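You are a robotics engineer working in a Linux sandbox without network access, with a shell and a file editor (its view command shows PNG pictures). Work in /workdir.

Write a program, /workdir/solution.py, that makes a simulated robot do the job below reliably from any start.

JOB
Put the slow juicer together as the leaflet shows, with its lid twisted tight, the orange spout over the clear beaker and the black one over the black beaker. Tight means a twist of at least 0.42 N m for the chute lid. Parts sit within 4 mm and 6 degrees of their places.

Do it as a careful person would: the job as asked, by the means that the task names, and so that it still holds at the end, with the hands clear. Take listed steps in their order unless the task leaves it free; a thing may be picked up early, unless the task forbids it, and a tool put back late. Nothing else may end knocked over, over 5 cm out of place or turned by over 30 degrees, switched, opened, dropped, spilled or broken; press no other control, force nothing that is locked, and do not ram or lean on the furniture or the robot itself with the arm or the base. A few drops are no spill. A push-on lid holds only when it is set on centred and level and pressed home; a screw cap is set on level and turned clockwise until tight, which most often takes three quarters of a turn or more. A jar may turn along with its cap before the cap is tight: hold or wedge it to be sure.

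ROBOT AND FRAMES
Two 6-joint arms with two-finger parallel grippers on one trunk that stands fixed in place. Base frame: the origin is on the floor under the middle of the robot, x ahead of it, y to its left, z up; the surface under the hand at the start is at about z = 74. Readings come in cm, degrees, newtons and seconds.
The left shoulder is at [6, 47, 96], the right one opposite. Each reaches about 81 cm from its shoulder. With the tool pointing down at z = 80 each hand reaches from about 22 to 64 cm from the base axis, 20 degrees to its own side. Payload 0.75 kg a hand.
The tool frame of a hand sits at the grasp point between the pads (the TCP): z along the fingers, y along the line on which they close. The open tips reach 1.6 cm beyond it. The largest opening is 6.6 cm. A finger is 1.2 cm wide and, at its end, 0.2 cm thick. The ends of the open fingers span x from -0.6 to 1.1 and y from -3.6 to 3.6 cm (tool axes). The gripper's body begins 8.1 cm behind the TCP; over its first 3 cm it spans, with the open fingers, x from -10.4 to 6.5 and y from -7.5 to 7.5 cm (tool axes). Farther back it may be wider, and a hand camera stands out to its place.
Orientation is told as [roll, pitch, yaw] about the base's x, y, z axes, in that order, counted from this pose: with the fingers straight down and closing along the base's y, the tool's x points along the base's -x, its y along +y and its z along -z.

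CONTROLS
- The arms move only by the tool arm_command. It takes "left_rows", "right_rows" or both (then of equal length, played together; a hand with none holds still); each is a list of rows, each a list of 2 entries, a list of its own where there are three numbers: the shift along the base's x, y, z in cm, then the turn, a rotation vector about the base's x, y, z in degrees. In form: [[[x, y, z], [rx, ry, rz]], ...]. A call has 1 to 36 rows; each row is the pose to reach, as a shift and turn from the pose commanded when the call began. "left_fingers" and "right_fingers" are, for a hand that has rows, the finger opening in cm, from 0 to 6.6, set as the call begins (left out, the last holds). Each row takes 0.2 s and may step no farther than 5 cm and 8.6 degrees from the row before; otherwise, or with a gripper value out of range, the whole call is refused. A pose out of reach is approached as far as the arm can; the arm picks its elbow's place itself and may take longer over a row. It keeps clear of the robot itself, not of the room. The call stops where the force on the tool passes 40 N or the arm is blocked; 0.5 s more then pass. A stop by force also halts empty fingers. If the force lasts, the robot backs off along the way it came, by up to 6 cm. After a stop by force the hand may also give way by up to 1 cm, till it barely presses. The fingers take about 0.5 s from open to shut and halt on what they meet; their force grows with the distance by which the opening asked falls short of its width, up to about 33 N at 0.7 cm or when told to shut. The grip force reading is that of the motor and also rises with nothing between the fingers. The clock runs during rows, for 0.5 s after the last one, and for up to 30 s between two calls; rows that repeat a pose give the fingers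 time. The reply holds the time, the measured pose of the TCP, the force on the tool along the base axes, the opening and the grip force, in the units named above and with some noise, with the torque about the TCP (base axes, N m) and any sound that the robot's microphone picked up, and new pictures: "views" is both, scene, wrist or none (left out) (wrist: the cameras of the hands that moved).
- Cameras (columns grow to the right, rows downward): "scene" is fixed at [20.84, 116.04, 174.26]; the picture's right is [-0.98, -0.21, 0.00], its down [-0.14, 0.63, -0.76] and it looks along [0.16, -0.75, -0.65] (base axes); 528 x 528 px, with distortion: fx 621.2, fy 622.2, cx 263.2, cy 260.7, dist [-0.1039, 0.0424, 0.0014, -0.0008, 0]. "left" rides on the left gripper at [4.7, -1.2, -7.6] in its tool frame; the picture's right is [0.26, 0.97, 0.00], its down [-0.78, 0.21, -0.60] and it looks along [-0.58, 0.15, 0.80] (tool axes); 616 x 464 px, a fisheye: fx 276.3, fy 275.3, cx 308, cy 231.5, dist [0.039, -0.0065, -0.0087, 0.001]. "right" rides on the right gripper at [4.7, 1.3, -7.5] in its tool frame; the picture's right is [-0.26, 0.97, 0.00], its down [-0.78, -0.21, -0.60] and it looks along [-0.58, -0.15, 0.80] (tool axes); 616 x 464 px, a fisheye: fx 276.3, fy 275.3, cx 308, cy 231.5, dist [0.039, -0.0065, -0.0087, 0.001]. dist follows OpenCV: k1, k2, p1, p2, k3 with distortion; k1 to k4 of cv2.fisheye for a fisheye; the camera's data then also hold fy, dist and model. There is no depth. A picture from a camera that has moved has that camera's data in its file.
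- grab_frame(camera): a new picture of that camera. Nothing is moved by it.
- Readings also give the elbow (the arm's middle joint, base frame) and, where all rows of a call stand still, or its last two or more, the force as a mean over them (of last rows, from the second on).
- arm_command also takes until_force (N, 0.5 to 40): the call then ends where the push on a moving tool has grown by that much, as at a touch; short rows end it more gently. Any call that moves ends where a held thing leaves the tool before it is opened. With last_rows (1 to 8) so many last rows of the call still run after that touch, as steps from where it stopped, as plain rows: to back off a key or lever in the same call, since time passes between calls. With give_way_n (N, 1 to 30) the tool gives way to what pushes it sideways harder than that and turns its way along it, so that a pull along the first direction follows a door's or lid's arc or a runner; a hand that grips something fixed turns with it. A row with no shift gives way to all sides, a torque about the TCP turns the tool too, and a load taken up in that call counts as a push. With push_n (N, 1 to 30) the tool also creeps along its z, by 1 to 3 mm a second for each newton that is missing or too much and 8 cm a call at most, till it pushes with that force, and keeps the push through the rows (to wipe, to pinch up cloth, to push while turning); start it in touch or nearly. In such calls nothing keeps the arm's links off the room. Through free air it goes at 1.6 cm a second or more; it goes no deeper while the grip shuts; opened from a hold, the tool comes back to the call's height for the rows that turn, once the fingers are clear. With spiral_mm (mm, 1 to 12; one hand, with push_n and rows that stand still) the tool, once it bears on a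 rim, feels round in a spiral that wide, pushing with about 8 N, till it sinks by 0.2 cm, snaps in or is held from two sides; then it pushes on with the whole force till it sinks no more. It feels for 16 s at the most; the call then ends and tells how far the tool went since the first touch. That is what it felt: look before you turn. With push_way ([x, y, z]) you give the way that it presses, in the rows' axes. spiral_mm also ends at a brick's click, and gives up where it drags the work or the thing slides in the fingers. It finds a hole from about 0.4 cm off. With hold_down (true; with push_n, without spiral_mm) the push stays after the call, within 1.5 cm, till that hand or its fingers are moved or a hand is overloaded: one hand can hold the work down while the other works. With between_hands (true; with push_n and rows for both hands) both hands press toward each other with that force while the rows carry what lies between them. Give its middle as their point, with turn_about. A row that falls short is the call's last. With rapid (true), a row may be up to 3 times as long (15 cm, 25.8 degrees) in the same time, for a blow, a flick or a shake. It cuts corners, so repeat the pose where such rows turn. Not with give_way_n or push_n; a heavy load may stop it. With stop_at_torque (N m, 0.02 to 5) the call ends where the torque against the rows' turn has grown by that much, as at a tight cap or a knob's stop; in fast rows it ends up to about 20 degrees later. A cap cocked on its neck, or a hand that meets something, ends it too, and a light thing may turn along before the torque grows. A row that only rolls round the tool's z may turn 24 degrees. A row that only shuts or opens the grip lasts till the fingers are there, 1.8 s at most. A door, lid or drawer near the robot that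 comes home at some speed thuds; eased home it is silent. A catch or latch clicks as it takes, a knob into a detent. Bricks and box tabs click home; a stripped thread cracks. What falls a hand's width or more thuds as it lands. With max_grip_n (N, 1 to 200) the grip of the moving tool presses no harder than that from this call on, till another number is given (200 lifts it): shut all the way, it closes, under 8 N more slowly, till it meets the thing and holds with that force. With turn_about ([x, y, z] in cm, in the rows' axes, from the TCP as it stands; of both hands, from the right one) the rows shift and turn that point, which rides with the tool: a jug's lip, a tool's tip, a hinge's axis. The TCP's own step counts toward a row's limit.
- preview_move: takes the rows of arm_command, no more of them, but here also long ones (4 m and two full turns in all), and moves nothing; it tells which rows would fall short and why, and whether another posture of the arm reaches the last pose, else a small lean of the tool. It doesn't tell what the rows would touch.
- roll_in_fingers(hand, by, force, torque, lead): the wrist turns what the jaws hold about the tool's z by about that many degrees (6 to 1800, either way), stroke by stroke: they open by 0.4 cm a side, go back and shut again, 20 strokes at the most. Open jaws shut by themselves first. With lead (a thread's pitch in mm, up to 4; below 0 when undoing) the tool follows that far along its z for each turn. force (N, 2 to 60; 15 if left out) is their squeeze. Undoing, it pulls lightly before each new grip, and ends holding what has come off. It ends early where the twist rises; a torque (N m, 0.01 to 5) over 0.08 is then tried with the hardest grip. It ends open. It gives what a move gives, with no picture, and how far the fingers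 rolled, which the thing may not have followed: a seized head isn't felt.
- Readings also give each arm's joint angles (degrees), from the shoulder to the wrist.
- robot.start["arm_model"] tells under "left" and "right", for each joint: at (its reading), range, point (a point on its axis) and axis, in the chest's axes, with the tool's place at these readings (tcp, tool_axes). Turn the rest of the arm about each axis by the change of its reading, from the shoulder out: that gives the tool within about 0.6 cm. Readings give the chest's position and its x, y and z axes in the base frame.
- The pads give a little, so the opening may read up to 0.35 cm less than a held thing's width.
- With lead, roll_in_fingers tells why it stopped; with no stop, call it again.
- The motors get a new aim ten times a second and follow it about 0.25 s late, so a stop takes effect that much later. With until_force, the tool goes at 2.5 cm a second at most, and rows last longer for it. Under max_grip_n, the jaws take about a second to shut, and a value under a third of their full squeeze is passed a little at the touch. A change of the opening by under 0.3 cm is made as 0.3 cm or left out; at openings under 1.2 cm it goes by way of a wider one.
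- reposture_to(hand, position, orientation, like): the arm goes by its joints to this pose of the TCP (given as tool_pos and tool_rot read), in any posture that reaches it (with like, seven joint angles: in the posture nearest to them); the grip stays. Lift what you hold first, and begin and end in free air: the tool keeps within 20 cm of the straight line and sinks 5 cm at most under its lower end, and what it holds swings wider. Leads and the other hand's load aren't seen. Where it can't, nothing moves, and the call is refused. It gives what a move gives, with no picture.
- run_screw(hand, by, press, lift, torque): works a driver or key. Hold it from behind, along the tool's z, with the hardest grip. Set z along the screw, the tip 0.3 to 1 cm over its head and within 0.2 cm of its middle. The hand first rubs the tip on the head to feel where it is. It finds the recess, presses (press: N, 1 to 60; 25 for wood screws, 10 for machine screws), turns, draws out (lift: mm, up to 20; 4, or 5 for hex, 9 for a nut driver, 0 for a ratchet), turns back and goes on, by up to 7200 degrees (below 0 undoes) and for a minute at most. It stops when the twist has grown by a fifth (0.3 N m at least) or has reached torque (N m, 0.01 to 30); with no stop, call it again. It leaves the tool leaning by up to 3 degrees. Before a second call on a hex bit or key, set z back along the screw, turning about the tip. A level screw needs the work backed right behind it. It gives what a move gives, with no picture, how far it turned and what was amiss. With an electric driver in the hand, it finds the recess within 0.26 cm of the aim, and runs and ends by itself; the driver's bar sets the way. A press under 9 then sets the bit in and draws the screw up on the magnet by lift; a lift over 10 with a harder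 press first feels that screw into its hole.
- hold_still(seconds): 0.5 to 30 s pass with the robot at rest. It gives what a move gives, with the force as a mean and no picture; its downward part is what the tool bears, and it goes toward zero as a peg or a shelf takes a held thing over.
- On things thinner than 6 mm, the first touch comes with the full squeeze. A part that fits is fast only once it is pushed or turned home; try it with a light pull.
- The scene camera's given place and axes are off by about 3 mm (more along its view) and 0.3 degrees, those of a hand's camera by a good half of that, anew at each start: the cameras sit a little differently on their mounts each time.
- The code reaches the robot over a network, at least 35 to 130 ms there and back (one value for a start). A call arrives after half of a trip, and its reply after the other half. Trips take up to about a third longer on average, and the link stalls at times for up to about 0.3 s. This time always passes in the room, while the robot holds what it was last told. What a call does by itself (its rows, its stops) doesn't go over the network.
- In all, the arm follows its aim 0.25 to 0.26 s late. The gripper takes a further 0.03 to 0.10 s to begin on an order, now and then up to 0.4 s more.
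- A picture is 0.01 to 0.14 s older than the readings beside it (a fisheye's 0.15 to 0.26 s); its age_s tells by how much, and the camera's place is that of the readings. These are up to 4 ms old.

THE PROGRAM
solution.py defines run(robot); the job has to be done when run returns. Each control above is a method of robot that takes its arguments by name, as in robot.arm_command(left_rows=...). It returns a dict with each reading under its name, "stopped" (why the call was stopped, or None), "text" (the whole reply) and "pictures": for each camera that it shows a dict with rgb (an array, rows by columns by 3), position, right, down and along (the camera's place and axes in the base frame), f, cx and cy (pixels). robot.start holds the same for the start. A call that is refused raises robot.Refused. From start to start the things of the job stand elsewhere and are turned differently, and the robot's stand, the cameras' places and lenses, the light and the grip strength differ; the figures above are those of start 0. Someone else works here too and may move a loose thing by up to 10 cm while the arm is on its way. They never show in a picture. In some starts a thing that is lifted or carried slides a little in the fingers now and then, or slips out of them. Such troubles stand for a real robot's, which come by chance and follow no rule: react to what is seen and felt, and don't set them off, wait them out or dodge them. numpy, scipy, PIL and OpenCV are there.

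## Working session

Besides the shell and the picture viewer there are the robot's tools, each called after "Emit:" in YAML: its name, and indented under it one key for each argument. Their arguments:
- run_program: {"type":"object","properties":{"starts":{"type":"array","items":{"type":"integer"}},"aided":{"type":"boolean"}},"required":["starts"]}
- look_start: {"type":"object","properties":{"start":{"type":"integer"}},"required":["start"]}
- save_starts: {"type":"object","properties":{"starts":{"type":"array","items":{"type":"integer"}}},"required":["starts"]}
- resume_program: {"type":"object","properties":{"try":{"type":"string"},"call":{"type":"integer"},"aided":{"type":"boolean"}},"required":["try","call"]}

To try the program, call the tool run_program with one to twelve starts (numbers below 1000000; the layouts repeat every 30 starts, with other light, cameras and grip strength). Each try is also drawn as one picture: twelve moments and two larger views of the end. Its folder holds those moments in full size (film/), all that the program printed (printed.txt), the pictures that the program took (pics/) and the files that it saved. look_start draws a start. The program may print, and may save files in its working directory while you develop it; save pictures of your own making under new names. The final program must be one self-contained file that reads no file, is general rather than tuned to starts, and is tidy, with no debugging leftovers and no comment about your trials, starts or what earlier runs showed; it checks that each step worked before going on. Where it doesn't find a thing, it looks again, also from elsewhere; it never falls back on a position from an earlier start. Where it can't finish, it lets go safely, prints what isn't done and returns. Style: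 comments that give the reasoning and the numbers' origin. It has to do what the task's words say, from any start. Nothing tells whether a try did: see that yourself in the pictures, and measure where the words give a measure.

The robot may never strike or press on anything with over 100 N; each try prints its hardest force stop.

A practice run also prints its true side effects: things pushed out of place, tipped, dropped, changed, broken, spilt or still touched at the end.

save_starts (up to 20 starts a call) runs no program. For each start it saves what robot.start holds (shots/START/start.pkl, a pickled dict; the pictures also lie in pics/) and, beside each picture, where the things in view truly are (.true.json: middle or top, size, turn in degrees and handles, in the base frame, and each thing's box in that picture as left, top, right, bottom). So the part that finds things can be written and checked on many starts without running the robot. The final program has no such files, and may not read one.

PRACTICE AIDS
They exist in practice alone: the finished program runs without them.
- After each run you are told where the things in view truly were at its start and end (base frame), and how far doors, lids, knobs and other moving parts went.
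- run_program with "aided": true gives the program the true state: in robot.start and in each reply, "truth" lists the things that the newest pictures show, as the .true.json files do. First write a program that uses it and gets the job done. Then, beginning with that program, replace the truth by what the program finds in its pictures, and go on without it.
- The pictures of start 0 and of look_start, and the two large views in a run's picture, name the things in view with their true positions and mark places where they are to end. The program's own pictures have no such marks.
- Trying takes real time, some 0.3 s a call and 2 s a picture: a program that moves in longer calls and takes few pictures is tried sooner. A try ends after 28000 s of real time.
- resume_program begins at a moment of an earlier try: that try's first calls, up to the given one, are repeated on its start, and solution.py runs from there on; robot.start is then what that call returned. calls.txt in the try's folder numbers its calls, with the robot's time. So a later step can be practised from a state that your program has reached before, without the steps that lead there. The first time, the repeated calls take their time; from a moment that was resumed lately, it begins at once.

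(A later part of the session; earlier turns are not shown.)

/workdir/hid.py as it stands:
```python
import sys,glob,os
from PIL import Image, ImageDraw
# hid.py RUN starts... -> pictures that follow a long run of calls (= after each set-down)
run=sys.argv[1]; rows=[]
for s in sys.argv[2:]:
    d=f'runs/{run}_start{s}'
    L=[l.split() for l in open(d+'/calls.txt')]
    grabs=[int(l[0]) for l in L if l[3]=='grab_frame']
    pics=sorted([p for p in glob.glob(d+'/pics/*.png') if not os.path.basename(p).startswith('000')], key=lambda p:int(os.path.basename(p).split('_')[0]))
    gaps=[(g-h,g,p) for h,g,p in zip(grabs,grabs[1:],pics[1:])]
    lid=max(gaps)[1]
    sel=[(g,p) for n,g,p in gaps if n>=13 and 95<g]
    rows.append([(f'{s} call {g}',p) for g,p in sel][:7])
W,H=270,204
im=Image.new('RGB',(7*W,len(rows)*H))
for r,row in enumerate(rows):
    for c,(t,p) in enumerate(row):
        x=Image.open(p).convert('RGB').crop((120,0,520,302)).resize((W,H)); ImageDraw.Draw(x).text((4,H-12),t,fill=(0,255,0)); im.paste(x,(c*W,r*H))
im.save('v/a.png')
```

View /workdir/v/a.png

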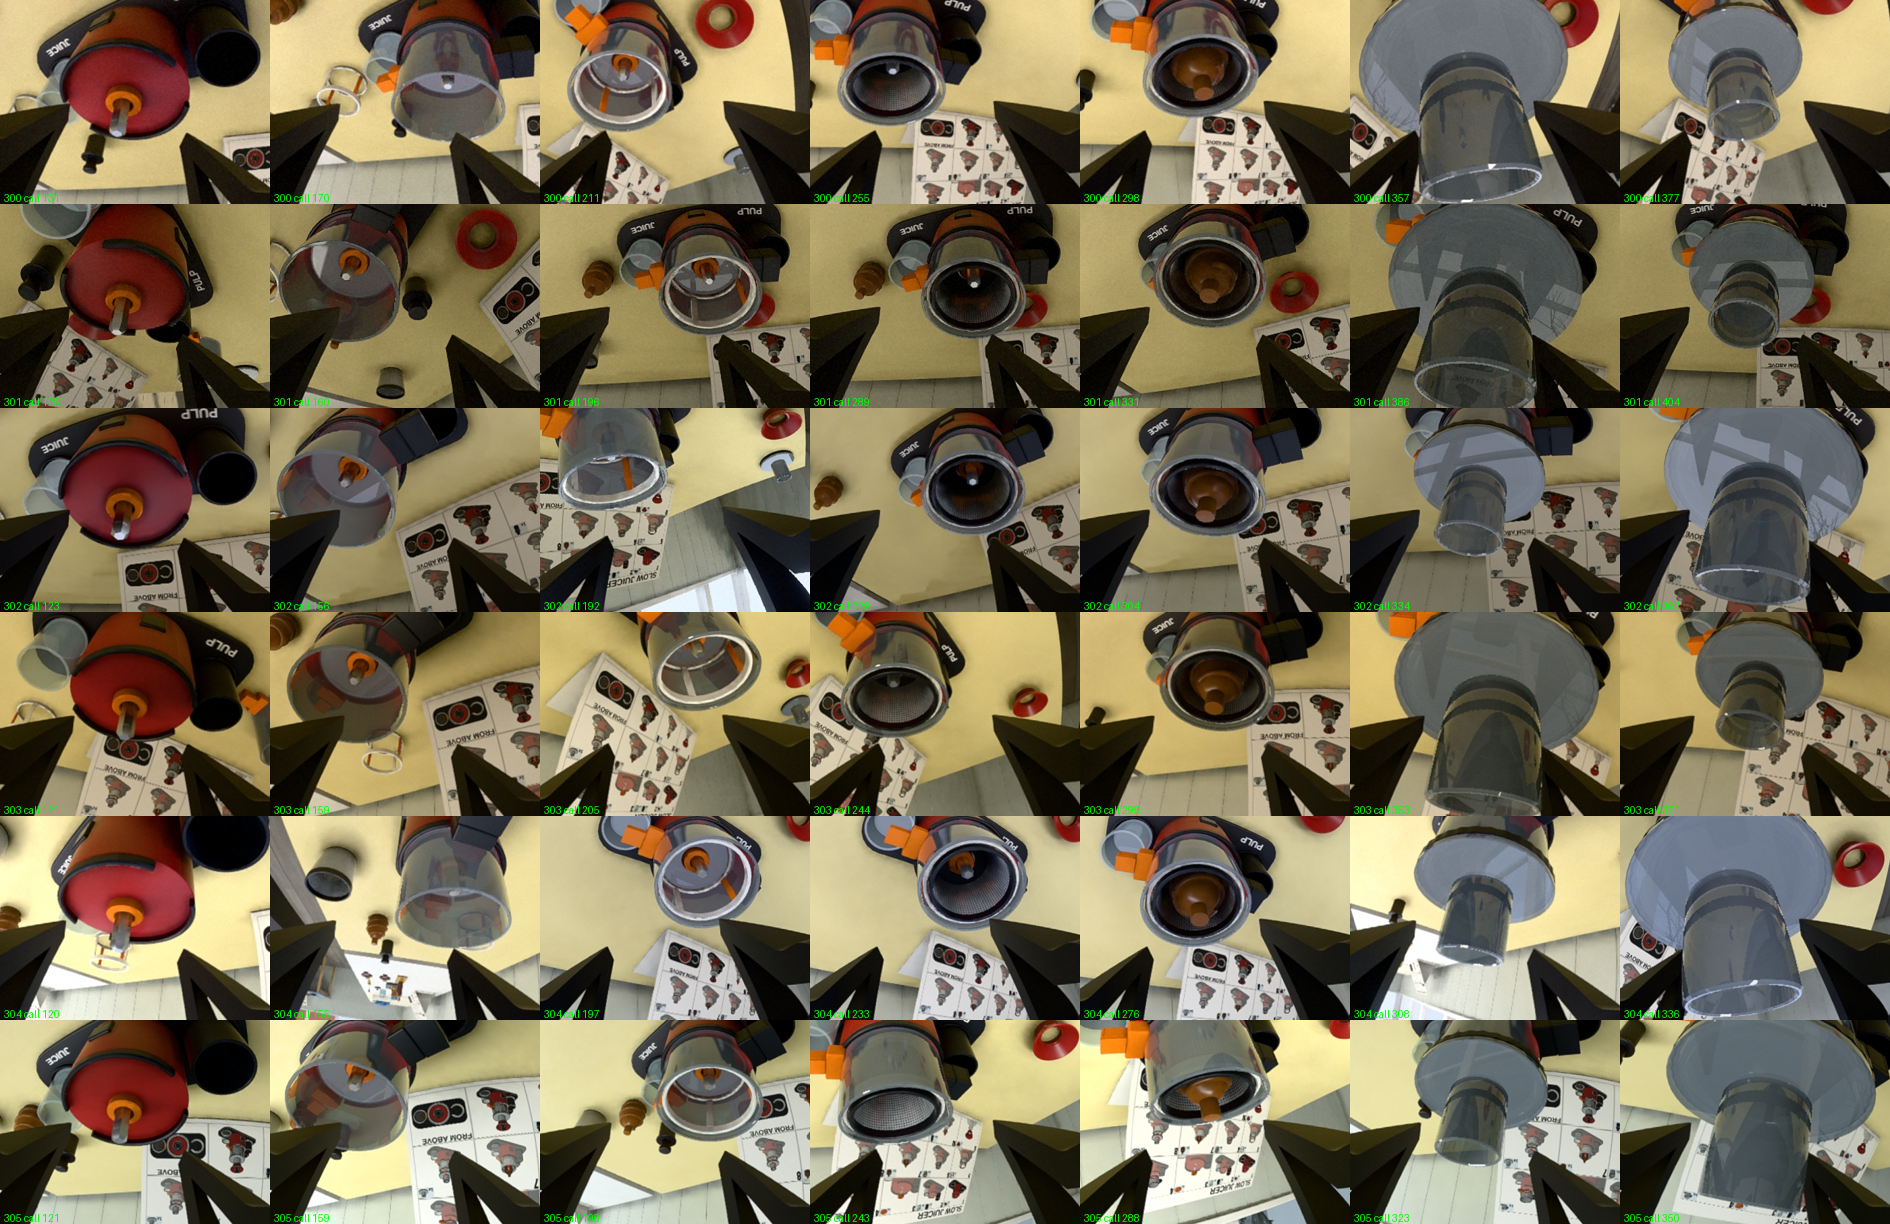

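```bash
cd /workdir; export OMP_NUM_THREADS=1; rm -f v/a.png; python hid.py 044 306 307 308 309 310 311; ls -la v/a.png; cat runs/044_start301/printed.txt | cut -c1-200; ls runs/044_start301 | head
```

```text
-rw-r--r-- 1 agent agent 3367883 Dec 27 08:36 v/a.png
Trying again: the right hand did not get there: stopped in row 5 (right hand): the held thing left the tool; the commanded pose is now the measured one
Trying again: the right hand can't reach there
Trying again: the right hand did not get there: stopped in row 23 (right hand): the held thing left the tool; the commanded pose is now the measured one
Trying again: the strainer has moved
calls.txt
film
film.png
pics
printed.txt
solution.py
```

View /workdir/v/a.png

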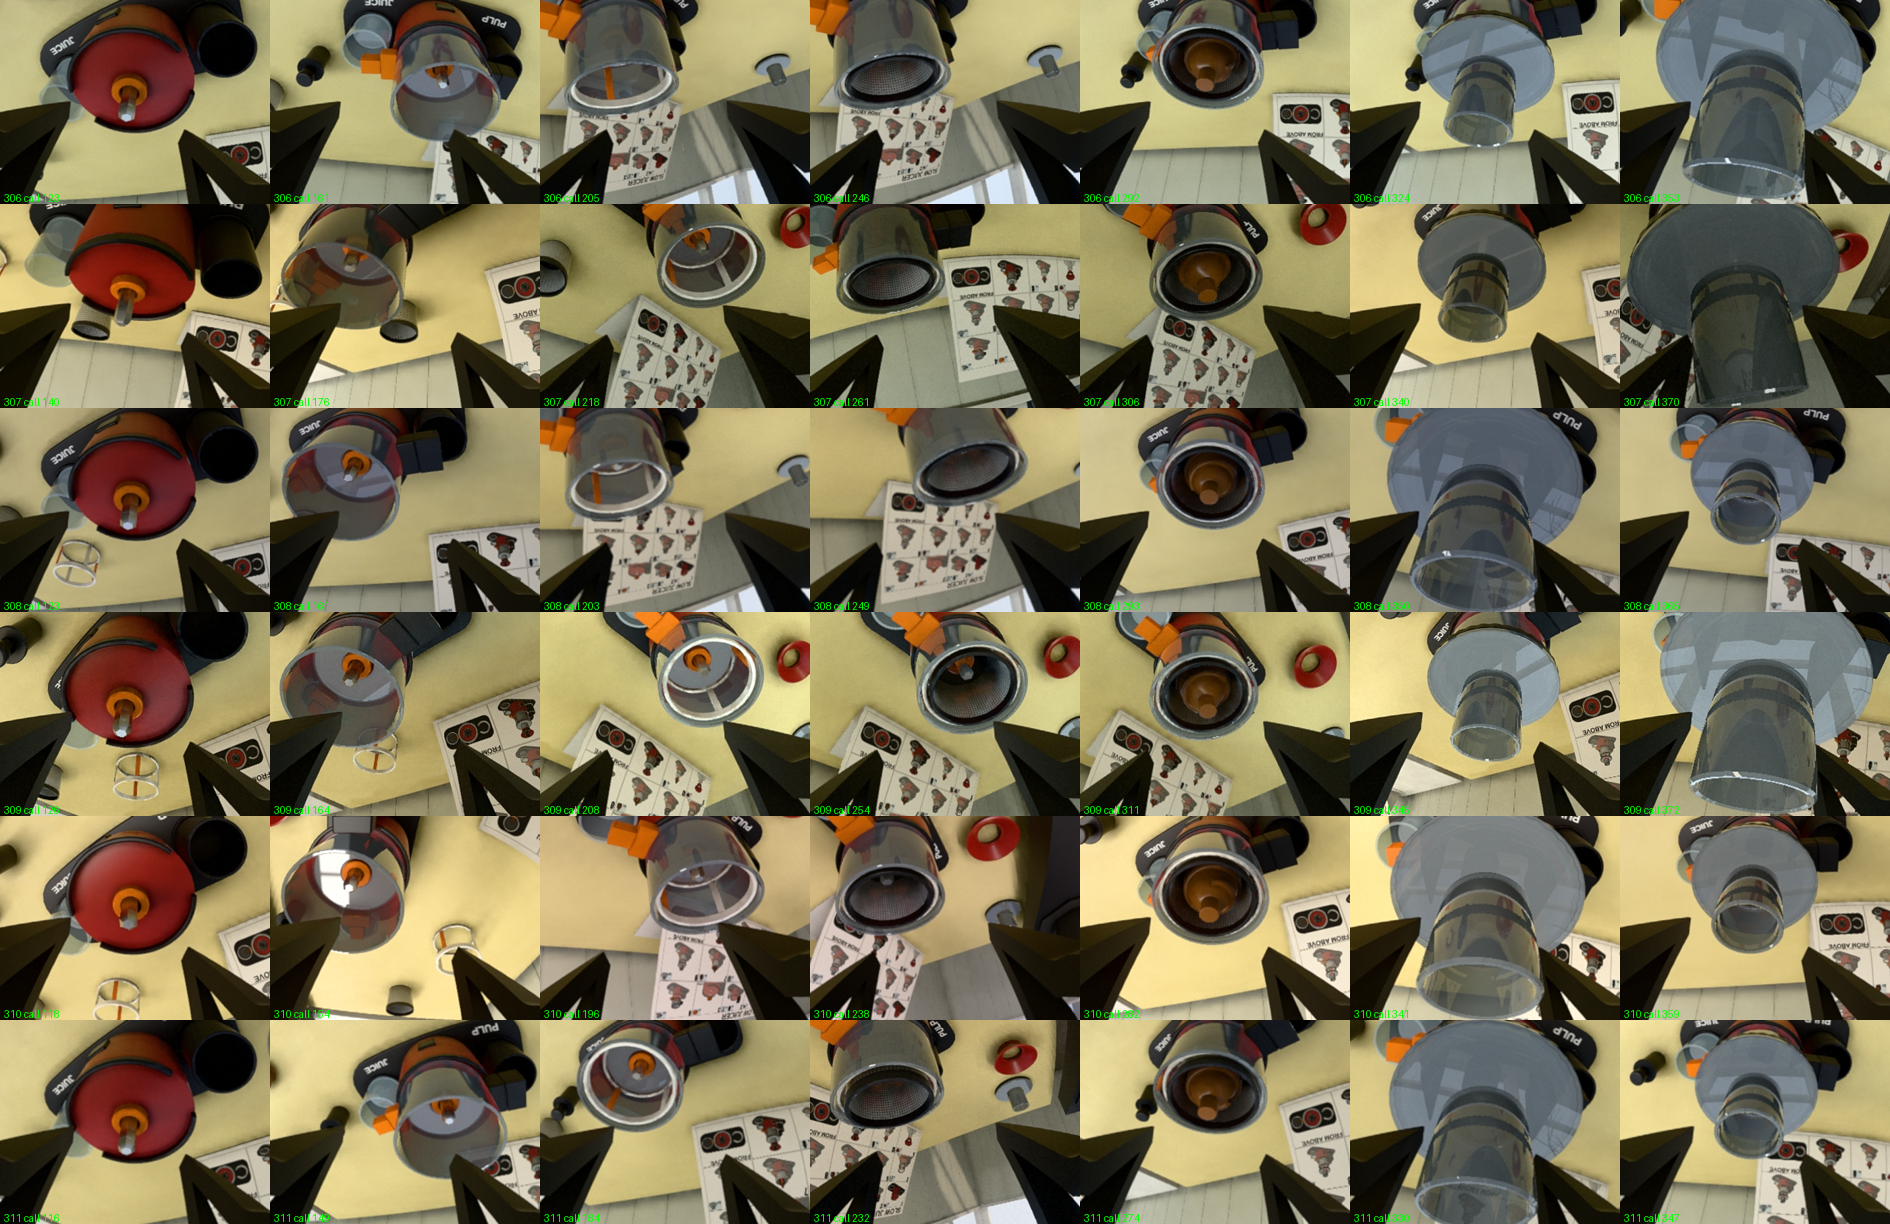

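Emit:
run_program:
  starts: [312,313,314,315,316,317,318,319,320]

```text
start 312: the program ran to its end; ended at 557 s after 437 calls; force stops 0; side effects: none; picture: runs/045_start312/film.png
truly, at the start (base frame, cm): juice beaker middle [48.8, -26.2, 77.3], turned -83.0 degrees; pulp beaker middle [59.2, 30.3, 77.3], turned 102.0 degrees; shaft seal middle [39.0, 30.2, 74.5], turned 175.0 degrees; juicing chamber middle [49.5, 16.5, 77.7], turned 162.0 degrees; wiper cage middle [63.8, -16.1, 77.2], turned -61.0 degrees; strainer cone middle [53.7, -41.2, 77.4], turned 58.0 degrees; auger middle [29.2, -38.4, 77.8], turned -137.0 degrees; feed funnel middle [30.8, -11.2, 75.7], turned -174.0 degrees; food pusher middle [28.8, -27.6, 77.9], turned 172.0 degrees; chute lid middle [34.1, 41.2, 77.3], turned 24.0 degrees; slow juicer base middle [48.0, -7.0, 80.7], turned -90.0 degrees
truly, at the end (base frame, cm): juice beaker middle [48.0, -16.1, 78.5], turned 46.0 degrees; pulp beaker middle [48.0, 2.2, 78.5], turned 81.0 degrees; juicing chamber middle [48.1, -7.0, 87.2], turned -92.0 degrees; feed funnel middle [48.1, -7.0, 97.3], turned -165.0 degrees; food pusher middle [48.2, -6.9, 96.4], turned -79.0 degrees; chute lid middle [48.1, -7.0, 93.5], turned 2.0 degrees

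start 313: the program ran to its end; ended at 565 s after 448 calls; force stops 0; side effects: none; picture: runs/045_start313/film.png
truly, at the start (base frame, cm): juice beaker middle [47.5, -19.7, 77.3], turned 148.0 degrees; pulp beaker middle [53.0, 48.3, 77.3], turned -1.0 degrees; shaft seal middle [37.8, 33.8, 74.5], turned -78.0 degrees; juicing chamber middle [48.1, 30.5, 77.7], turned -103.0 degrees; wiper cage middle [67.2, -25.4, 77.2], turned -23.0 degrees; strainer cone middle [34.0, -26.5, 77.4], turned 82.0 degrees; auger middle [31.9, -13.7, 77.8], turned -148.0 degrees; feed funnel middle [32.8, 19.5, 75.7], turned -44.0 degrees; food pusher middle [35.7, -5.0, 77.9], turned -111.0 degrees; chute lid middle [32.6, 49.4, 77.3], turned -95.0 degrees; slow juicer base middle [48.0, 3.0, 80.7], turned -90.0 degrees
truly, at the end (base frame, cm): juice beaker middle [48.0, -6.1, 78.5], turned -102.0 degrees; pulp beaker middle [48.1, 12.1, 78.5], turned -151.0 degrees; juicing chamber middle [48.1, 3.0, 87.2], turned -91.0 degrees; feed funnel middle [48.1, 3.0, 97.3], turned -113.0 degrees; food pusher middle [48.1, 3.0, 96.4], turned -152.0 degrees; chute lid middle [48.1, 3.0, 93.5], turned 4.0 degrees

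start 314: the program ran to its end; ended at 648 s after 470 calls; force stops 0; side effects: none; picture: runs/045_start314/film.png
truly, at the start (base frame, cm): juice beaker middle [40.5, -41.2, 77.3], turned 170.0 degrees; pulp beaker middle [30.6, 12.9, 77.3], turned -53.0 degrees; shaft seal middle [34.0, 32.8, 74.5], turned -24.0 degrees; juicing chamber middle [49.0, 21.8, 77.7], turned 166.0 degrees; wiper cage middle [38.6, -23.9, 77.2], turned -123.0 degrees; strainer cone middle [59.9, -35.5, 77.4], turned 46.0 degrees; auger middle [63.2, -21.1, 77.8], turned -46.0 degrees; feed funnel middle [32.7, 0.3, 75.7], turned 88.0 degrees; food pusher middle [43.4, -49.3, 77.9], turned 103.0 degrees; chute lid middle [48.1, 42.5, 77.3], turned 130.0 degrees; slow juicer base middle [48.0, -2.0, 80.7], turned -90.0 degrees
truly, at the end (base frame, cm): juice beaker middle [48.0, -11.1, 78.5], turned -19.0 degrees; pulp beaker middle [48.1, 7.1, 78.5], turned 7.0 degrees; juicing chamber middle [47.9, -2.0, 87.2], turned -93.0 degrees; feed funnel middle [47.9, -2.0, 97.3], turned -171.0 degrees; food pusher middle [48.0, -1.9, 96.4], turned -98.0 degrees; chute lid middle [47.9, -2.0, 93.5], turned 99.0 degrees
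Trying again: the right hand did not get there: stopped in row 1 (right hand): the held thing left the tool; the commanded pose is now the measured one

start 315: the program ran to its end; ended at 562 s after 444 calls; force stops 0; side effects: none; picture: runs/045_start315/film.png
truly, at the start (base frame, cm): juice beaker middle [33.4, -13.5, 77.3], turned -59.0 degrees; pulp beaker middle [62.0, 51.2, 77.3], turned -89.0 degrees; shaft seal middle [23.9, 32.6, 74.5], turned -86.0 degrees; juicing chamber middle [43.8, 36.7, 77.7], turned -141.0 degrees; wiper cage middle [62.8, -8.1, 77.2], turned -143.0 degrees; strainer cone middle [49.7, -30.3, 77.4], turned -169.0 degrees; auger middle [25.0, 6.5, 77.8], turned -155.0 degrees; feed funnel middle [26.6, 21.5, 75.7], turned -79.0 degrees; food pusher middle [37.2, -31.9, 77.9], turned -128.0 degrees; chute lid middle [32.1, 55.0, 77.3], turned -108.0 degrees; slow juicer base middle [43.0, 8.0, 80.7], turned -90.0 degrees
truly, at the end (base frame, cm): juice beaker middle [43.0, -1.1, 78.5], turned -118.0 degrees; pulp beaker middle [43.1, 17.2, 78.5], turned -150.0 degrees; juicing chamber middle [43.1, 7.9, 87.2], turned -92.0 degrees; feed funnel middle [43.1, 7.9, 97.3], turned -52.0 degrees; food pusher middle [43.1, 7.8, 96.4], turned 161.0 degrees; chute lid middle [43.1, 7.9, 93.5], turned -144.0 degrees
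Trying again: the pulp beaker has moved

start 316: the program ran to its end; ended at 622 s after 492 calls; force stops 0; side effects: none; picture: runs/045_start316/film.png
truly, at the start (base frame, cm): juice beaker middle [34.5, -10.6, 77.3], turned 77.0 degrees; pulp beaker middle [58.0, 46.0, 77.3], turned 166.0 degrees; shaft seal middle [39.8, 17.0, 74.5], turned -30.0 degrees; juicing chamber middle [58.5, 31.8, 77.7], turned 177.0 degrees; wiper cage middle [38.8, -29.7, 77.2], turned 89.0 degrees; strainer cone middle [53.6, -19.6, 77.4], turned 119.0 degrees; auger middle [38.5, 3.5, 77.8], turned 92.0 degrees; feed funnel middle [41.0, 35.4, 75.7], turned 44.0 degrees; food pusher middle [42.2, -20.4, 77.9], turned -95.0 degrees; chute lid middle [45.1, 52.3, 77.3], turned -149.0 degrees; slow juicer base middle [53.0, 8.0, 80.7], turned -90.0 degrees
truly, at the end (base frame, cm): juice beaker middle [53.1, -1.2, 78.5], turned -173.0 degrees; pulp beaker middle [53.0, 17.1, 78.5], turned 26.0 degrees; juicing chamber middle [53.1, 8.0, 87.2], turned -92.0 degrees; feed funnel middle [53.1, 8.0, 97.3], turned 78.0 degrees; food pusher middle [53.1, 7.9, 96.4], turned 165.0 degrees; chute lid middle [53.1, 8.0, 93.5], turned -41.0 degrees

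start 317: the program ran to its end; ended at 563 s after 435 calls; force stops 0; side effects: none; picture: runs/045_start317/film.png
truly, at the start (base frame, cm): juice beaker middle [31.5, -36.6, 77.3], turned 175.0 degrees; pulp beaker middle [44.0, 34.0, 77.3], turned 3.0 degrees; shaft seal middle [30.0, 39.2, 74.5], turned 177.0 degrees; juicing chamber middle [40.7, 21.7, 77.7], turned 3.0 degrees; wiper cage middle [62.9, -19.5, 77.2], turned -7.0 degrees; strainer cone middle [49.7, -38.0, 77.4], turned -110.0 degrees; auger middle [44.9, -50.6, 77.8], turned -174.0 degrees; feed funnel middle [25.0, 21.7, 75.7], turned 175.0 degrees; food pusher middle [39.7, -21.9, 77.9], turned 121.0 degrees; chute lid middle [44.3, 46.0, 77.3], turned -9.0 degrees; slow juicer base middle [43.0, -2.0, 80.7], turned -90.0 degrees
truly, at the end (base frame, cm): juice beaker middle [43.0, -11.1, 78.5], turned 124.0 degrees; pulp beaker middle [43.1, 7.1, 78.5], turned -158.0 degrees; juicing chamber middle [43.0, -2.0, 87.2], turned -91.0 degrees; feed funnel middle [43.0, -2.0, 97.3], turned -111.0 degrees; food pusher middle [43.0, -1.9, 96.4], turned 41.0 degrees; chute lid middle [43.0, -2.0, 93.5], turned 104.0 degrees

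start 318: the program ran to its end; ended at 658 s after 491 calls; force stops 0; side effects: none; picture: runs/045_start318/film.png
truly, at the start (base frame, cm): juice beaker middle [53.2, -20.7, 77.3], turned -169.0 degrees; pulp beaker middle [68.8, 54.0, 77.3], turned -110.0 degrees; shaft seal middle [39.9, 44.6, 74.5], turned -62.0 degrees; juicing chamber middle [63.1, 38.6, 77.7], turned 160.0 degrees; wiper cage middle [44.0, -2.0, 77.2], turned 74.0 degrees; strainer cone middle [70.0, -18.7, 77.4], turned 78.0 degrees; auger middle [59.4, -11.8, 77.8], turned -117.0 degrees; feed funnel middle [44.7, 34.7, 75.7], turned 150.0 degrees; food pusher middle [43.8, 22.8, 77.9], turned 159.0 degrees; chute lid middle [51.7, 57.8, 77.3], turned 160.0 degrees
truly, at the end (base frame, cm): juice beaker middle [58.1, 3.9, 78.5], turned 157.0 degrees; pulp beaker middle [58.1, 22.2, 78.5], turned 160.0 degrees; juicing chamber middle [57.9, 13.1, 87.2], turned -91.0 degrees; feed funnel middle [57.9, 13.1, 97.3], turned -166.0 degrees; food pusher middle [58.0, 12.9, 96.4], turned -99.0 degrees; chute lid middle [57.9, 13.1, 93.5], turned 128.0 degrees

start 319: the program ran to its end; ended at 569 s after 433 calls; force stops 0; side effects: none; picture: runs/045_start319/film.png
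truly, at the start (base frame, cm): juice beaker middle [38.2, -16.7, 77.3], turned -140.0 degrees; pulp beaker middle [26.4, 28.5, 77.3], turned -1.0 degrees; shaft seal middle [31.1, 48.6, 74.5], turned 122.0 degrees; juicing chamber middle [40.7, 30.5, 77.7], turned -110.0 degrees; wiper cage middle [58.9, -7.9, 77.2], turned -79.0 degrees; strainer cone middle [47.1, -33.6, 77.4], turned -141.0 degrees; auger middle [28.0, -12.1, 77.8], turned -160.0 degrees; feed funnel middle [27.8, 0.1, 75.7], turned -135.0 degrees; food pusher middle [29.8, -43.0, 77.9], turned -77.0 degrees; chute lid middle [47.5, 52.6, 77.3], turned -149.0 degrees; slow juicer base middle [43.0, 3.0, 80.7], turned -90.0 degrees; juicer leaflet middle [69.2, 24.7, 87.3], turned -83.0 degrees
truly, at the end (base frame, cm): juice beaker middle [43.0, -6.1, 78.5], turned 179.0 degrees; pulp beaker middle [43.1, 12.1, 78.5], turned 79.0 degrees; juicing chamber middle [43.0, 3.1, 87.2], turned -92.0 degrees; feed funnel middle [43.0, 3.1, 97.3], turned 133.0 degrees; food pusher middle [43.1, 3.2, 96.4], turned 83.0 degrees; chute lid middle [43.0, 3.1, 93.5], turned -33.0 degrees
Trying again: the juice beaker has moved

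start 320: the program ran to its end; ended at 670 s after 517 calls; force stops 0; side effects: none; picture: runs/045_start320/film.png
truly, at the start (base frame, cm): juice beaker middle [29.8, -30.7, 77.3], turned 159.0 degrees; pulp beaker middle [45.3, 61.3, 77.3], turned -126.0 degrees; shaft seal middle [56.2, 44.3, 74.5], turned 53.0 degrees; juicing chamber middle [45.5, 43.3, 77.7], turned -103.0 degrees; wiper cage middle [27.8, 15.4, 77.2], turned -67.0 degrees; strainer cone middle [49.8, -23.8, 77.4], turned -37.0 degrees; auger middle [56.1, 11.1, 77.8], turned 96.0 degrees; feed funnel middle [27.8, 39.6, 75.7], turned 55.0 degrees; food pusher middle [53.1, -4.4, 77.9], turned -125.0 degrees; chute lid middle [27.9, 56.9, 77.3], turned -152.0 degrees; slow juicer base middle [43.0, 18.0, 80.7], turned -90.0 degrees
truly, at the end (base frame, cm): juice beaker middle [43.0, 8.9, 78.5], turned 69.0 degrees; pulp beaker middle [43.0, 27.2, 78.5], turned 24.0 degrees; juicing chamber middle [43.1, 17.9, 87.2], turned -92.0 degrees; feed funnel middle [43.2, 17.9, 97.3], turned 104.0 degrees; food pusher middle [43.1, 18.0, 96.4], turned -137.0 degrees; chute lid middle [43.1, 17.9, 93.5], turned -83.0 degrees; long post middle [48.0, -75.5, 81.7], turned -90.0 degrees; long post middle [48.0, -80.5, 81.7], turned -90.0 degrees
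Trying again: the cage is not where it was
Trying again: the left hand did not get there: stopped in row 5 (left hand): the held thing left the tool; the commanded pose is now the measured one
```

Emit:
run_program:
  starts: [321,322,323,324,325,326,327,328,329]

```text
start 321: the program ran to its end; ended at 567 s after 451 calls; force stops 0; side effects: none; picture: runs/046_start321/film.png
truly, at the start (base frame, cm): juice beaker middle [36.3, -26.2, 77.3], turned -145.0 degrees; pulp beaker middle [54.4, 34.3, 77.3], turned -57.0 degrees; shaft seal middle [36.4, 10.9, 74.5], turned -68.0 degrees; juicing chamber middle [53.2, 19.9, 77.7], turned -177.0 degrees; wiper cage middle [57.6, -38.8, 77.2], turned -6.0 degrees; strainer cone middle [67.6, -7.2, 77.4], turned 173.0 degrees; auger middle [45.6, -34.9, 77.8], turned 176.0 degrees; feed funnel middle [38.2, -14.1, 75.7], turned 6.0 degrees; food pusher middle [39.5, -0.7, 77.9], turned -16.0 degrees; chute lid middle [36.5, 46.5, 77.3], turned -116.0 degrees
truly, at the end (base frame, cm): juice beaker middle [53.1, -11.2, 78.5], turned 3.0 degrees; pulp beaker middle [53.0, 7.1, 78.5], turned -176.0 degrees; juicing chamber middle [53.1, -2.0, 87.2], turned -92.0 degrees; feed funnel middle [53.2, -1.9, 97.3], turned -22.0 degrees; food pusher middle [53.2, -1.9, 96.4], turned 35.0 degrees; chute lid middle [53.1, -2.0, 93.5], turned -127.0 degrees

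start 322: the program ran to its end; ended at 601 s after 437 calls; force stops 0; side effects: none; picture: runs/046_start322/film.png
truly, at the start (base frame, cm): juice beaker middle [30.0, -24.3, 77.3], turned -96.0 degrees; pulp beaker middle [43.6, 58.9, 77.3], turned -114.0 degrees; shaft seal middle [50.7, 44.1, 74.5], turned 162.0 degrees; juicing chamber middle [38.8, 39.8, 77.7], turned -100.0 degrees; wiper cage middle [56.3, 0.3, 77.2], turned -83.0 degrees; strainer cone middle [53.2, -19.5, 77.4], turned -76.0 degrees; auger middle [25.6, 1.0, 77.8], turned -48.0 degrees; feed funnel middle [24.8, 35.1, 75.7], turned -15.0 degrees; food pusher middle [33.9, -10.8, 77.9], turned 142.0 degrees; chute lid middle [27.4, 62.7, 77.3], turned -171.0 degrees; slow juicer base middle [38.0, 13.0, 80.7], turned -90.0 degrees
truly, at the end (base frame, cm): juice beaker middle [38.0, 3.9, 78.5], turned -147.0 degrees; pulp beaker middle [38.1, 22.1, 78.5], turned 25.0 degrees; juicing chamber middle [38.1, 13.0, 87.2], turned -92.0 degrees; feed funnel middle [38.2, 13.0, 97.3], turned 35.0 degrees; food pusher middle [38.2, 12.9, 96.4], turned 132.0 degrees; chute lid middle [38.1, 13.0, 93.5], turned -113.0 degrees; long post middle [43.0, -80.5, 81.7], turned -90.0 degrees
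Trying again: the juice beaker has moved

start 323: the program ran to its end; ended at 598 s after 459 calls; force stops 0; side effects: none; picture: runs/046_start323/film.png
truly, at the start (base frame, cm): juice beaker middle [42.0, -40.6, 77.3], turned 82.0 degrees; pulp beaker middle [46.5, 49.4, 77.3], turned -147.0 degrees; shaft seal middle [56.6, 32.5, 74.5], turned 130.0 degrees; juicing chamber middle [46.9, 34.4, 77.7], turned -90.0 degrees; wiper cage middle [50.8, -23.1, 77.2], turned -47.0 degrees; strainer cone middle [28.4, -24.4, 77.4], turned 99.0 degrees; auger middle [38.2, -14.3, 77.8], turned 35.0 degrees; feed funnel middle [23.9, 12.2, 75.7], turned 42.0 degrees; food pusher middle [30.0, -3.0, 77.9], turned -14.0 degrees; chute lid middle [27.5, 37.0, 77.3], turned -72.0 degrees; slow juicer base middle [43.0, 8.0, 80.7], turned -90.0 degrees
truly, at the end (base frame, cm): juice beaker middle [43.1, -1.1, 78.5], turned 51.0 degrees; pulp beaker middle [43.0, 17.1, 78.5], turned 23.0 degrees; juicing chamber middle [43.1, 8.1, 87.2], turned -92.0 degrees; feed funnel middle [43.1, 8.0, 97.3], turned 144.0 degrees; food pusher middle [43.2, 8.0, 96.4], turned -4.0 degrees; chute lid middle [43.1, 8.1, 93.5], turned 54.0 degrees
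Trying again: the funnel is not where it was

start 324: the program ran to its end; ended at 543 s after 431 calls; force stops 0; side effects: none; picture: runs/046_start324/film.png
truly, at the start (base frame, cm): juice beaker middle [29.1, -24.8, 77.3], turned -91.0 degrees; pulp beaker middle [62.7, 16.0, 77.3], turned 29.0 degrees; shaft seal middle [33.8, 17.6, 74.5], turned -64.0 degrees; juicing chamber middle [39.9, 29.0, 77.7], turned 173.0 degrees; wiper cage middle [63.2, -12.1, 77.2], turned -136.0 degrees; strainer cone middle [41.1, -23.2, 77.4], turned -117.0 degrees; auger middle [44.7, -38.3, 77.8], turned -138.0 degrees; feed funnel middle [55.2, 46.2, 75.7], turned -131.0 degrees; food pusher middle [36.6, 9.0, 77.9], turned 77.0 degrees; chute lid middle [38.2, 50.7, 77.3], turned -111.0 degrees; slow juicer base middle [48.0, 3.0, 80.7], turned -90.0 degrees
truly, at the end (base frame, cm): juice beaker middle [48.1, -6.1, 78.5], turned 59.0 degrees; pulp beaker middle [48.1, 12.1, 78.5], turned -43.0 degrees; juicing chamber middle [48.1, 3.1, 87.2], turned -91.0 degrees; feed funnel middle [48.1, 3.1, 97.3], turned -147.0 degrees; food pusher middle [48.2, 3.1, 96.4], turned -13.0 degrees; chute lid middle [48.1, 3.1, 93.5], turned -143.0 degrees

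start 325: the program ran to its end; ended at 716 s after 555 calls; force stops 0; side effects: none; picture: runs/046_start325/film.png
truly, at the start (base frame, cm): juice beaker middle [48.2, -13.9, 77.3], turned 41.0 degrees; pulp beaker middle [43.1, 35.7, 77.3], turned -126.0 degrees; shaft seal middle [62.6, 30.2, 74.5], turned -46.0 degrees; juicing chamber middle [38.4, 56.7, 77.7], turned -91.0 degrees; wiper cage middle [30.0, -17.9, 77.2], turned -75.0 degrees; strainer cone middle [67.2, -17.0, 77.4], turned 13.0 degrees; auger middle [37.7, -36.5, 77.8], turned -19.0 degrees; feed funnel middle [37.4, 7.0, 75.7], turned 32.0 degrees; food pusher middle [58.6, -28.3, 77.9], turned 71.0 degrees; chute lid middle [57.0, 54.9, 77.3], turned -160.0 degrees; slow juicer base middle [53.0, 8.0, 80.7], turned -90.0 degrees
truly, at the end (base frame, cm): juice beaker middle [53.0, -1.1, 78.5], turned 151.0 degrees; pulp beaker middle [53.1, 17.1, 78.5], turned -86.0 degrees; juicing chamber middle [53.1, 8.1, 87.2], turned -90.0 degrees; feed funnel middle [53.0, 8.1, 97.3], turned 179.0 degrees; food pusher middle [53.1, 8.1, 96.4], turned 42.0 degrees; chute lid middle [53.1, 8.1, 93.5], turned 154.0 degrees

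start 326: the program ran to its end; ended at 568 s after 455 calls; force stops 0; side effects: none; picture: runs/046_start326/film.png
truly, at the start (base frame, cm): juice beaker middle [26.3, -15.0, 77.3], turned 39.0 degrees; pulp beaker middle [52.7, 55.7, 77.3], turned -73.0 degrees; shaft seal middle [28.6, 6.9, 74.5], turned -30.0 degrees; juicing chamber middle [48.7, 39.1, 77.7], turned -108.0 degrees; wiper cage middle [59.1, -25.9, 77.2], turned 27.0 degrees; strainer cone middle [28.5, -29.6, 77.4], turned 93.0 degrees; auger middle [35.2, -7.6, 77.8], turned -80.0 degrees; feed funnel middle [27.5, 30.6, 75.7], turned 9.0 degrees; food pusher middle [40.5, -34.9, 77.9], turned 2.0 degrees; chute lid middle [31.4, 59.7, 77.3], turned -86.0 degrees; slow juicer base middle [43.0, 13.0, 80.7], turned -90.0 degrees
truly, at the end (base frame, cm): juice beaker middle [43.0, 3.9, 78.5], turned -55.0 degrees; pulp beaker middle [43.1, 22.2, 78.5], turned -103.0 degrees; juicing chamber middle [43.1, 12.9, 87.2], turned -92.0 degrees; feed funnel middle [43.1, 12.8, 97.3], turned 45.0 degrees; food pusher middle [43.1, 12.8, 96.4], turned 138.0 degrees; chute lid middle [43.1, 12.9, 93.5], turned -119.0 degrees; long post middle [48.0, -80.5, 81.7], turned -90.0 degrees

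start 327: the program ran to its end; ended at 626 s after 477 calls; force stops 0; side effects: none; picture: runs/046_start327/film.png
truly, at the start (base frame, cm): juice beaker middle [37.0, -14.7, 77.3], turned 164.0 degrees; pulp beaker middle [39.4, 20.5, 77.3], turned -122.0 degrees; shaft seal middle [38.5, 29.5, 74.5], turned -42.0 degrees; juicing chamber middle [63.0, 23.2, 77.7], turned 79.0 degrees; wiper cage middle [69.7, -24.4, 77.2], turned 87.0 degrees; strainer cone middle [66.8, -39.2, 77.4], turned -151.0 degrees; auger middle [41.1, -34.3, 77.8], turned -122.0 degrees; feed funnel middle [36.1, 4.0, 75.7], turned 32.0 degrees; food pusher middle [51.1, -28.4, 77.9], turned -27.0 degrees; chute lid middle [58.8, 44.1, 77.3], turned -134.0 degrees; slow juicer base middle [53.0, -2.0, 80.7], turned -90.0 degrees
truly, at the end (base frame, cm): juice beaker middle [53.1, -11.2, 78.5], turned 114.0 degrees; pulp beaker middle [53.1, 7.1, 78.5], turned 118.0 degrees; juicing chamber middle [53.0, -2.2, 87.2], turned -92.0 degrees; feed funnel middle [53.0, -2.1, 97.3], turned 62.0 degrees; food pusher middle [53.1, -2.1, 96.4], turned -96.0 degrees; chute lid middle [53.0, -2.2, 93.5], turned 3.0 degrees
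Trying again: the cage has moved

start 328: the program ran to its end; ended at 598 s after 474 calls; force stops 0; side effects: none; picture: runs/046_start328/film.png
truly, at the start (base frame, cm): juice beaker middle [30.4, -6.1, 77.3], turned -6.0 degrees; pulp beaker middle [31.0, 7.9, 77.3], turned 23.0 degrees; shaft seal middle [32.9, 37.6, 74.5], turned 91.0 degrees; juicing chamber middle [57.4, 23.1, 77.7], turned -62.0 degrees; wiper cage middle [46.9, -28.3, 77.2], turned 15.0 degrees; strainer cone middle [41.3, -44.4, 77.4], turned 89.0 degrees; auger middle [71.5, -31.2, 77.8], turned -23.0 degrees; feed funnel middle [37.0, 27.4, 75.7], turned 118.0 degrees; food pusher middle [28.6, -28.7, 77.9], turned 146.0 degrees; chute lid middle [55.4, 44.3, 77.3], turned 5.0 degrees; slow juicer base middle [48.0, -2.0, 80.7], turned -90.0 degrees
truly, at the end (base frame, cm): juice beaker middle [48.0, -11.1, 78.5], turned -56.0 degrees; pulp beaker middle [48.0, 7.1, 78.5], turned 82.0 degrees; juicing chamber middle [48.1, -2.1, 87.2], turned -92.0 degrees; feed funnel middle [48.1, -2.1, 97.3], turned 171.0 degrees; food pusher middle [48.2, -2.1, 96.4], turned 36.0 degrees; chute lid middle [48.1, -2.1, 93.5], turned -49.0 degrees
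Trying again: the left hand did not get there: stopped in row 5 (left hand): the held thing left the tool; the commanded pose is now the measured one
Trying again: the funnel is not where it was

start 329: the program ran to its end; ended at 588 s after 464 calls; force stops 0; side effects: none; picture: runs/046_start329/film.png
truly, at the start (base frame, cm): juice beaker middle [31.8, -26.7, 77.3], turned 179.0 degrees; pulp beaker middle [56.4, 50.1, 77.3], turned 145.0 degrees; shaft seal middle [40.0, 25.5, 74.5], turned 41.0 degrees; juicing chamber middle [54.3, 28.4, 77.7], turned -72.0 degrees; wiper cage middle [45.8, -21.6, 77.2], turned 177.0 degrees; strainer cone middle [42.4, -39.9, 77.4], turned -73.0 degrees; auger middle [61.2, -16.3, 77.8], turned -150.0 degrees; feed funnel middle [34.6, 7.8, 75.7], turned -9.0 degrees; food pusher middle [34.3, -8.6, 77.9], turned -91.0 degrees; chute lid middle [33.0, 49.3, 77.3], turned -63.0 degrees; slow juicer base middle [48.0, 3.0, 80.7], turned -90.0 degrees
truly, at the end (base frame, cm): juice beaker middle [48.0, -6.1, 78.5], turned 109.0 degrees; pulp beaker middle [48.1, 12.2, 78.5], turned -17.0 degrees; juicing chamber middle [48.2, 3.0, 87.2], turned -89.0 degrees; feed funnel middle [48.2, 3.0, 97.3], turned 103.0 degrees; food pusher middle [48.2, 2.9, 96.4], turned -120.0 degrees; chute lid middle [48.2, 3.0, 93.5], turned 41.0 degrees
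```

```bash
cd /workdir; export OMP_NUM_THREADS=1; rm -f v/a.png v/h?.png; python hid.py 045 312 313 314 315 316 317 318 319 320; mv v/a.png v/h1.png; python hid.py 046 321 322 323 324 325 326 327 328 329; mv v/a.png v/h2.png; cat slipm.py; cat allp.py; head -3 runs/044_start301/calls.txt; grep -i -H "stop\|left the\|thud" runs/04[456]_start*/calls.txt | head
```

```text
import sys,glob,os
from PIL import Image, ImageDraw
# slipm.py RUN start:call ... -> pictures around that call
run=sys.argv[1]; rows=[]
for a in sys.argv[2:]:
    s,c=a.split(':'); c=int(c)
    d=f'runs/{run}_start{s}'
    L=[l.split() for l in open(d+'/calls.txt')]
    grabs=[int(l[0]) for l in L if l[3]=='grab_frame']
    pics=sorted([p for p in glob.glob(d+'/pics/*.png') if not os.path.basename(p).startswith('000')], key=lambda p:int(os.path.basename(p).split('_')[0]))
    assert len(pics)==len(grabs),(len(pics),len(grabs))
    k=max(i for i,g in enumerate(grabs) if g<c)
    rows.append([(f'{s} call {grabs[i]}',pics[i]) for i in range(k-1,min(k+4,len(pics)))])
W,H=370,278
im=Image.new('RGB',(5*W,len(rows)*H))
for r,row in enumerate(rows):
    for c,(t,p) in enumerate(row):
        x=Image.open(p).convert('RGB').resize((W,H)); ImageDraw.Draw(x).text((4,4),t,fill=(0,255,0)); im.paste(x,(c*W,r*H))
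im.save('v/a.png')
import sys,glob,os
from PIL import Image, ImageDraw
# allp.py RUN start from to -> all pictures of these calls
run,s,a,b=sys.argv[1],sys.argv[2],int(sys.argv[3]),int(sys.argv[4])
d=f'runs/{run}_start{s}'
L=[l.split() for l in open(d+'/calls.txt')]
grabs=[int(l[0]) for l in L if l[3]=='grab_frame']
pics=sorted([p for p in glob.glob(d+'/pics/*.png') if not os.path.basename(p).startswith('000')], key=lambda p:int(os.path.basename(p).split('_')[0]))
sel=[(g,p) for g,p in zip(grabs,pics) if a<=g<=b]
W,H,N=308,232,6
im=Image.new('RGB',(N*W,-(-len(sel)//N)*H))
for k,(g,p) in enumerate(sel):
    x=Image.open(p).convert('RGB').resize((W,H)); ImageDraw.Draw(x).text((4,4),f'{s} call {g} {os.path.basename(p)}',fill=(0,255,0)); im.paste(x,(k%N*W,k//N*H))
im.save('v/a.png')
1 18.8 s arm_command
2 19.9 s hold_still
3 19.9 s grab_frame
```

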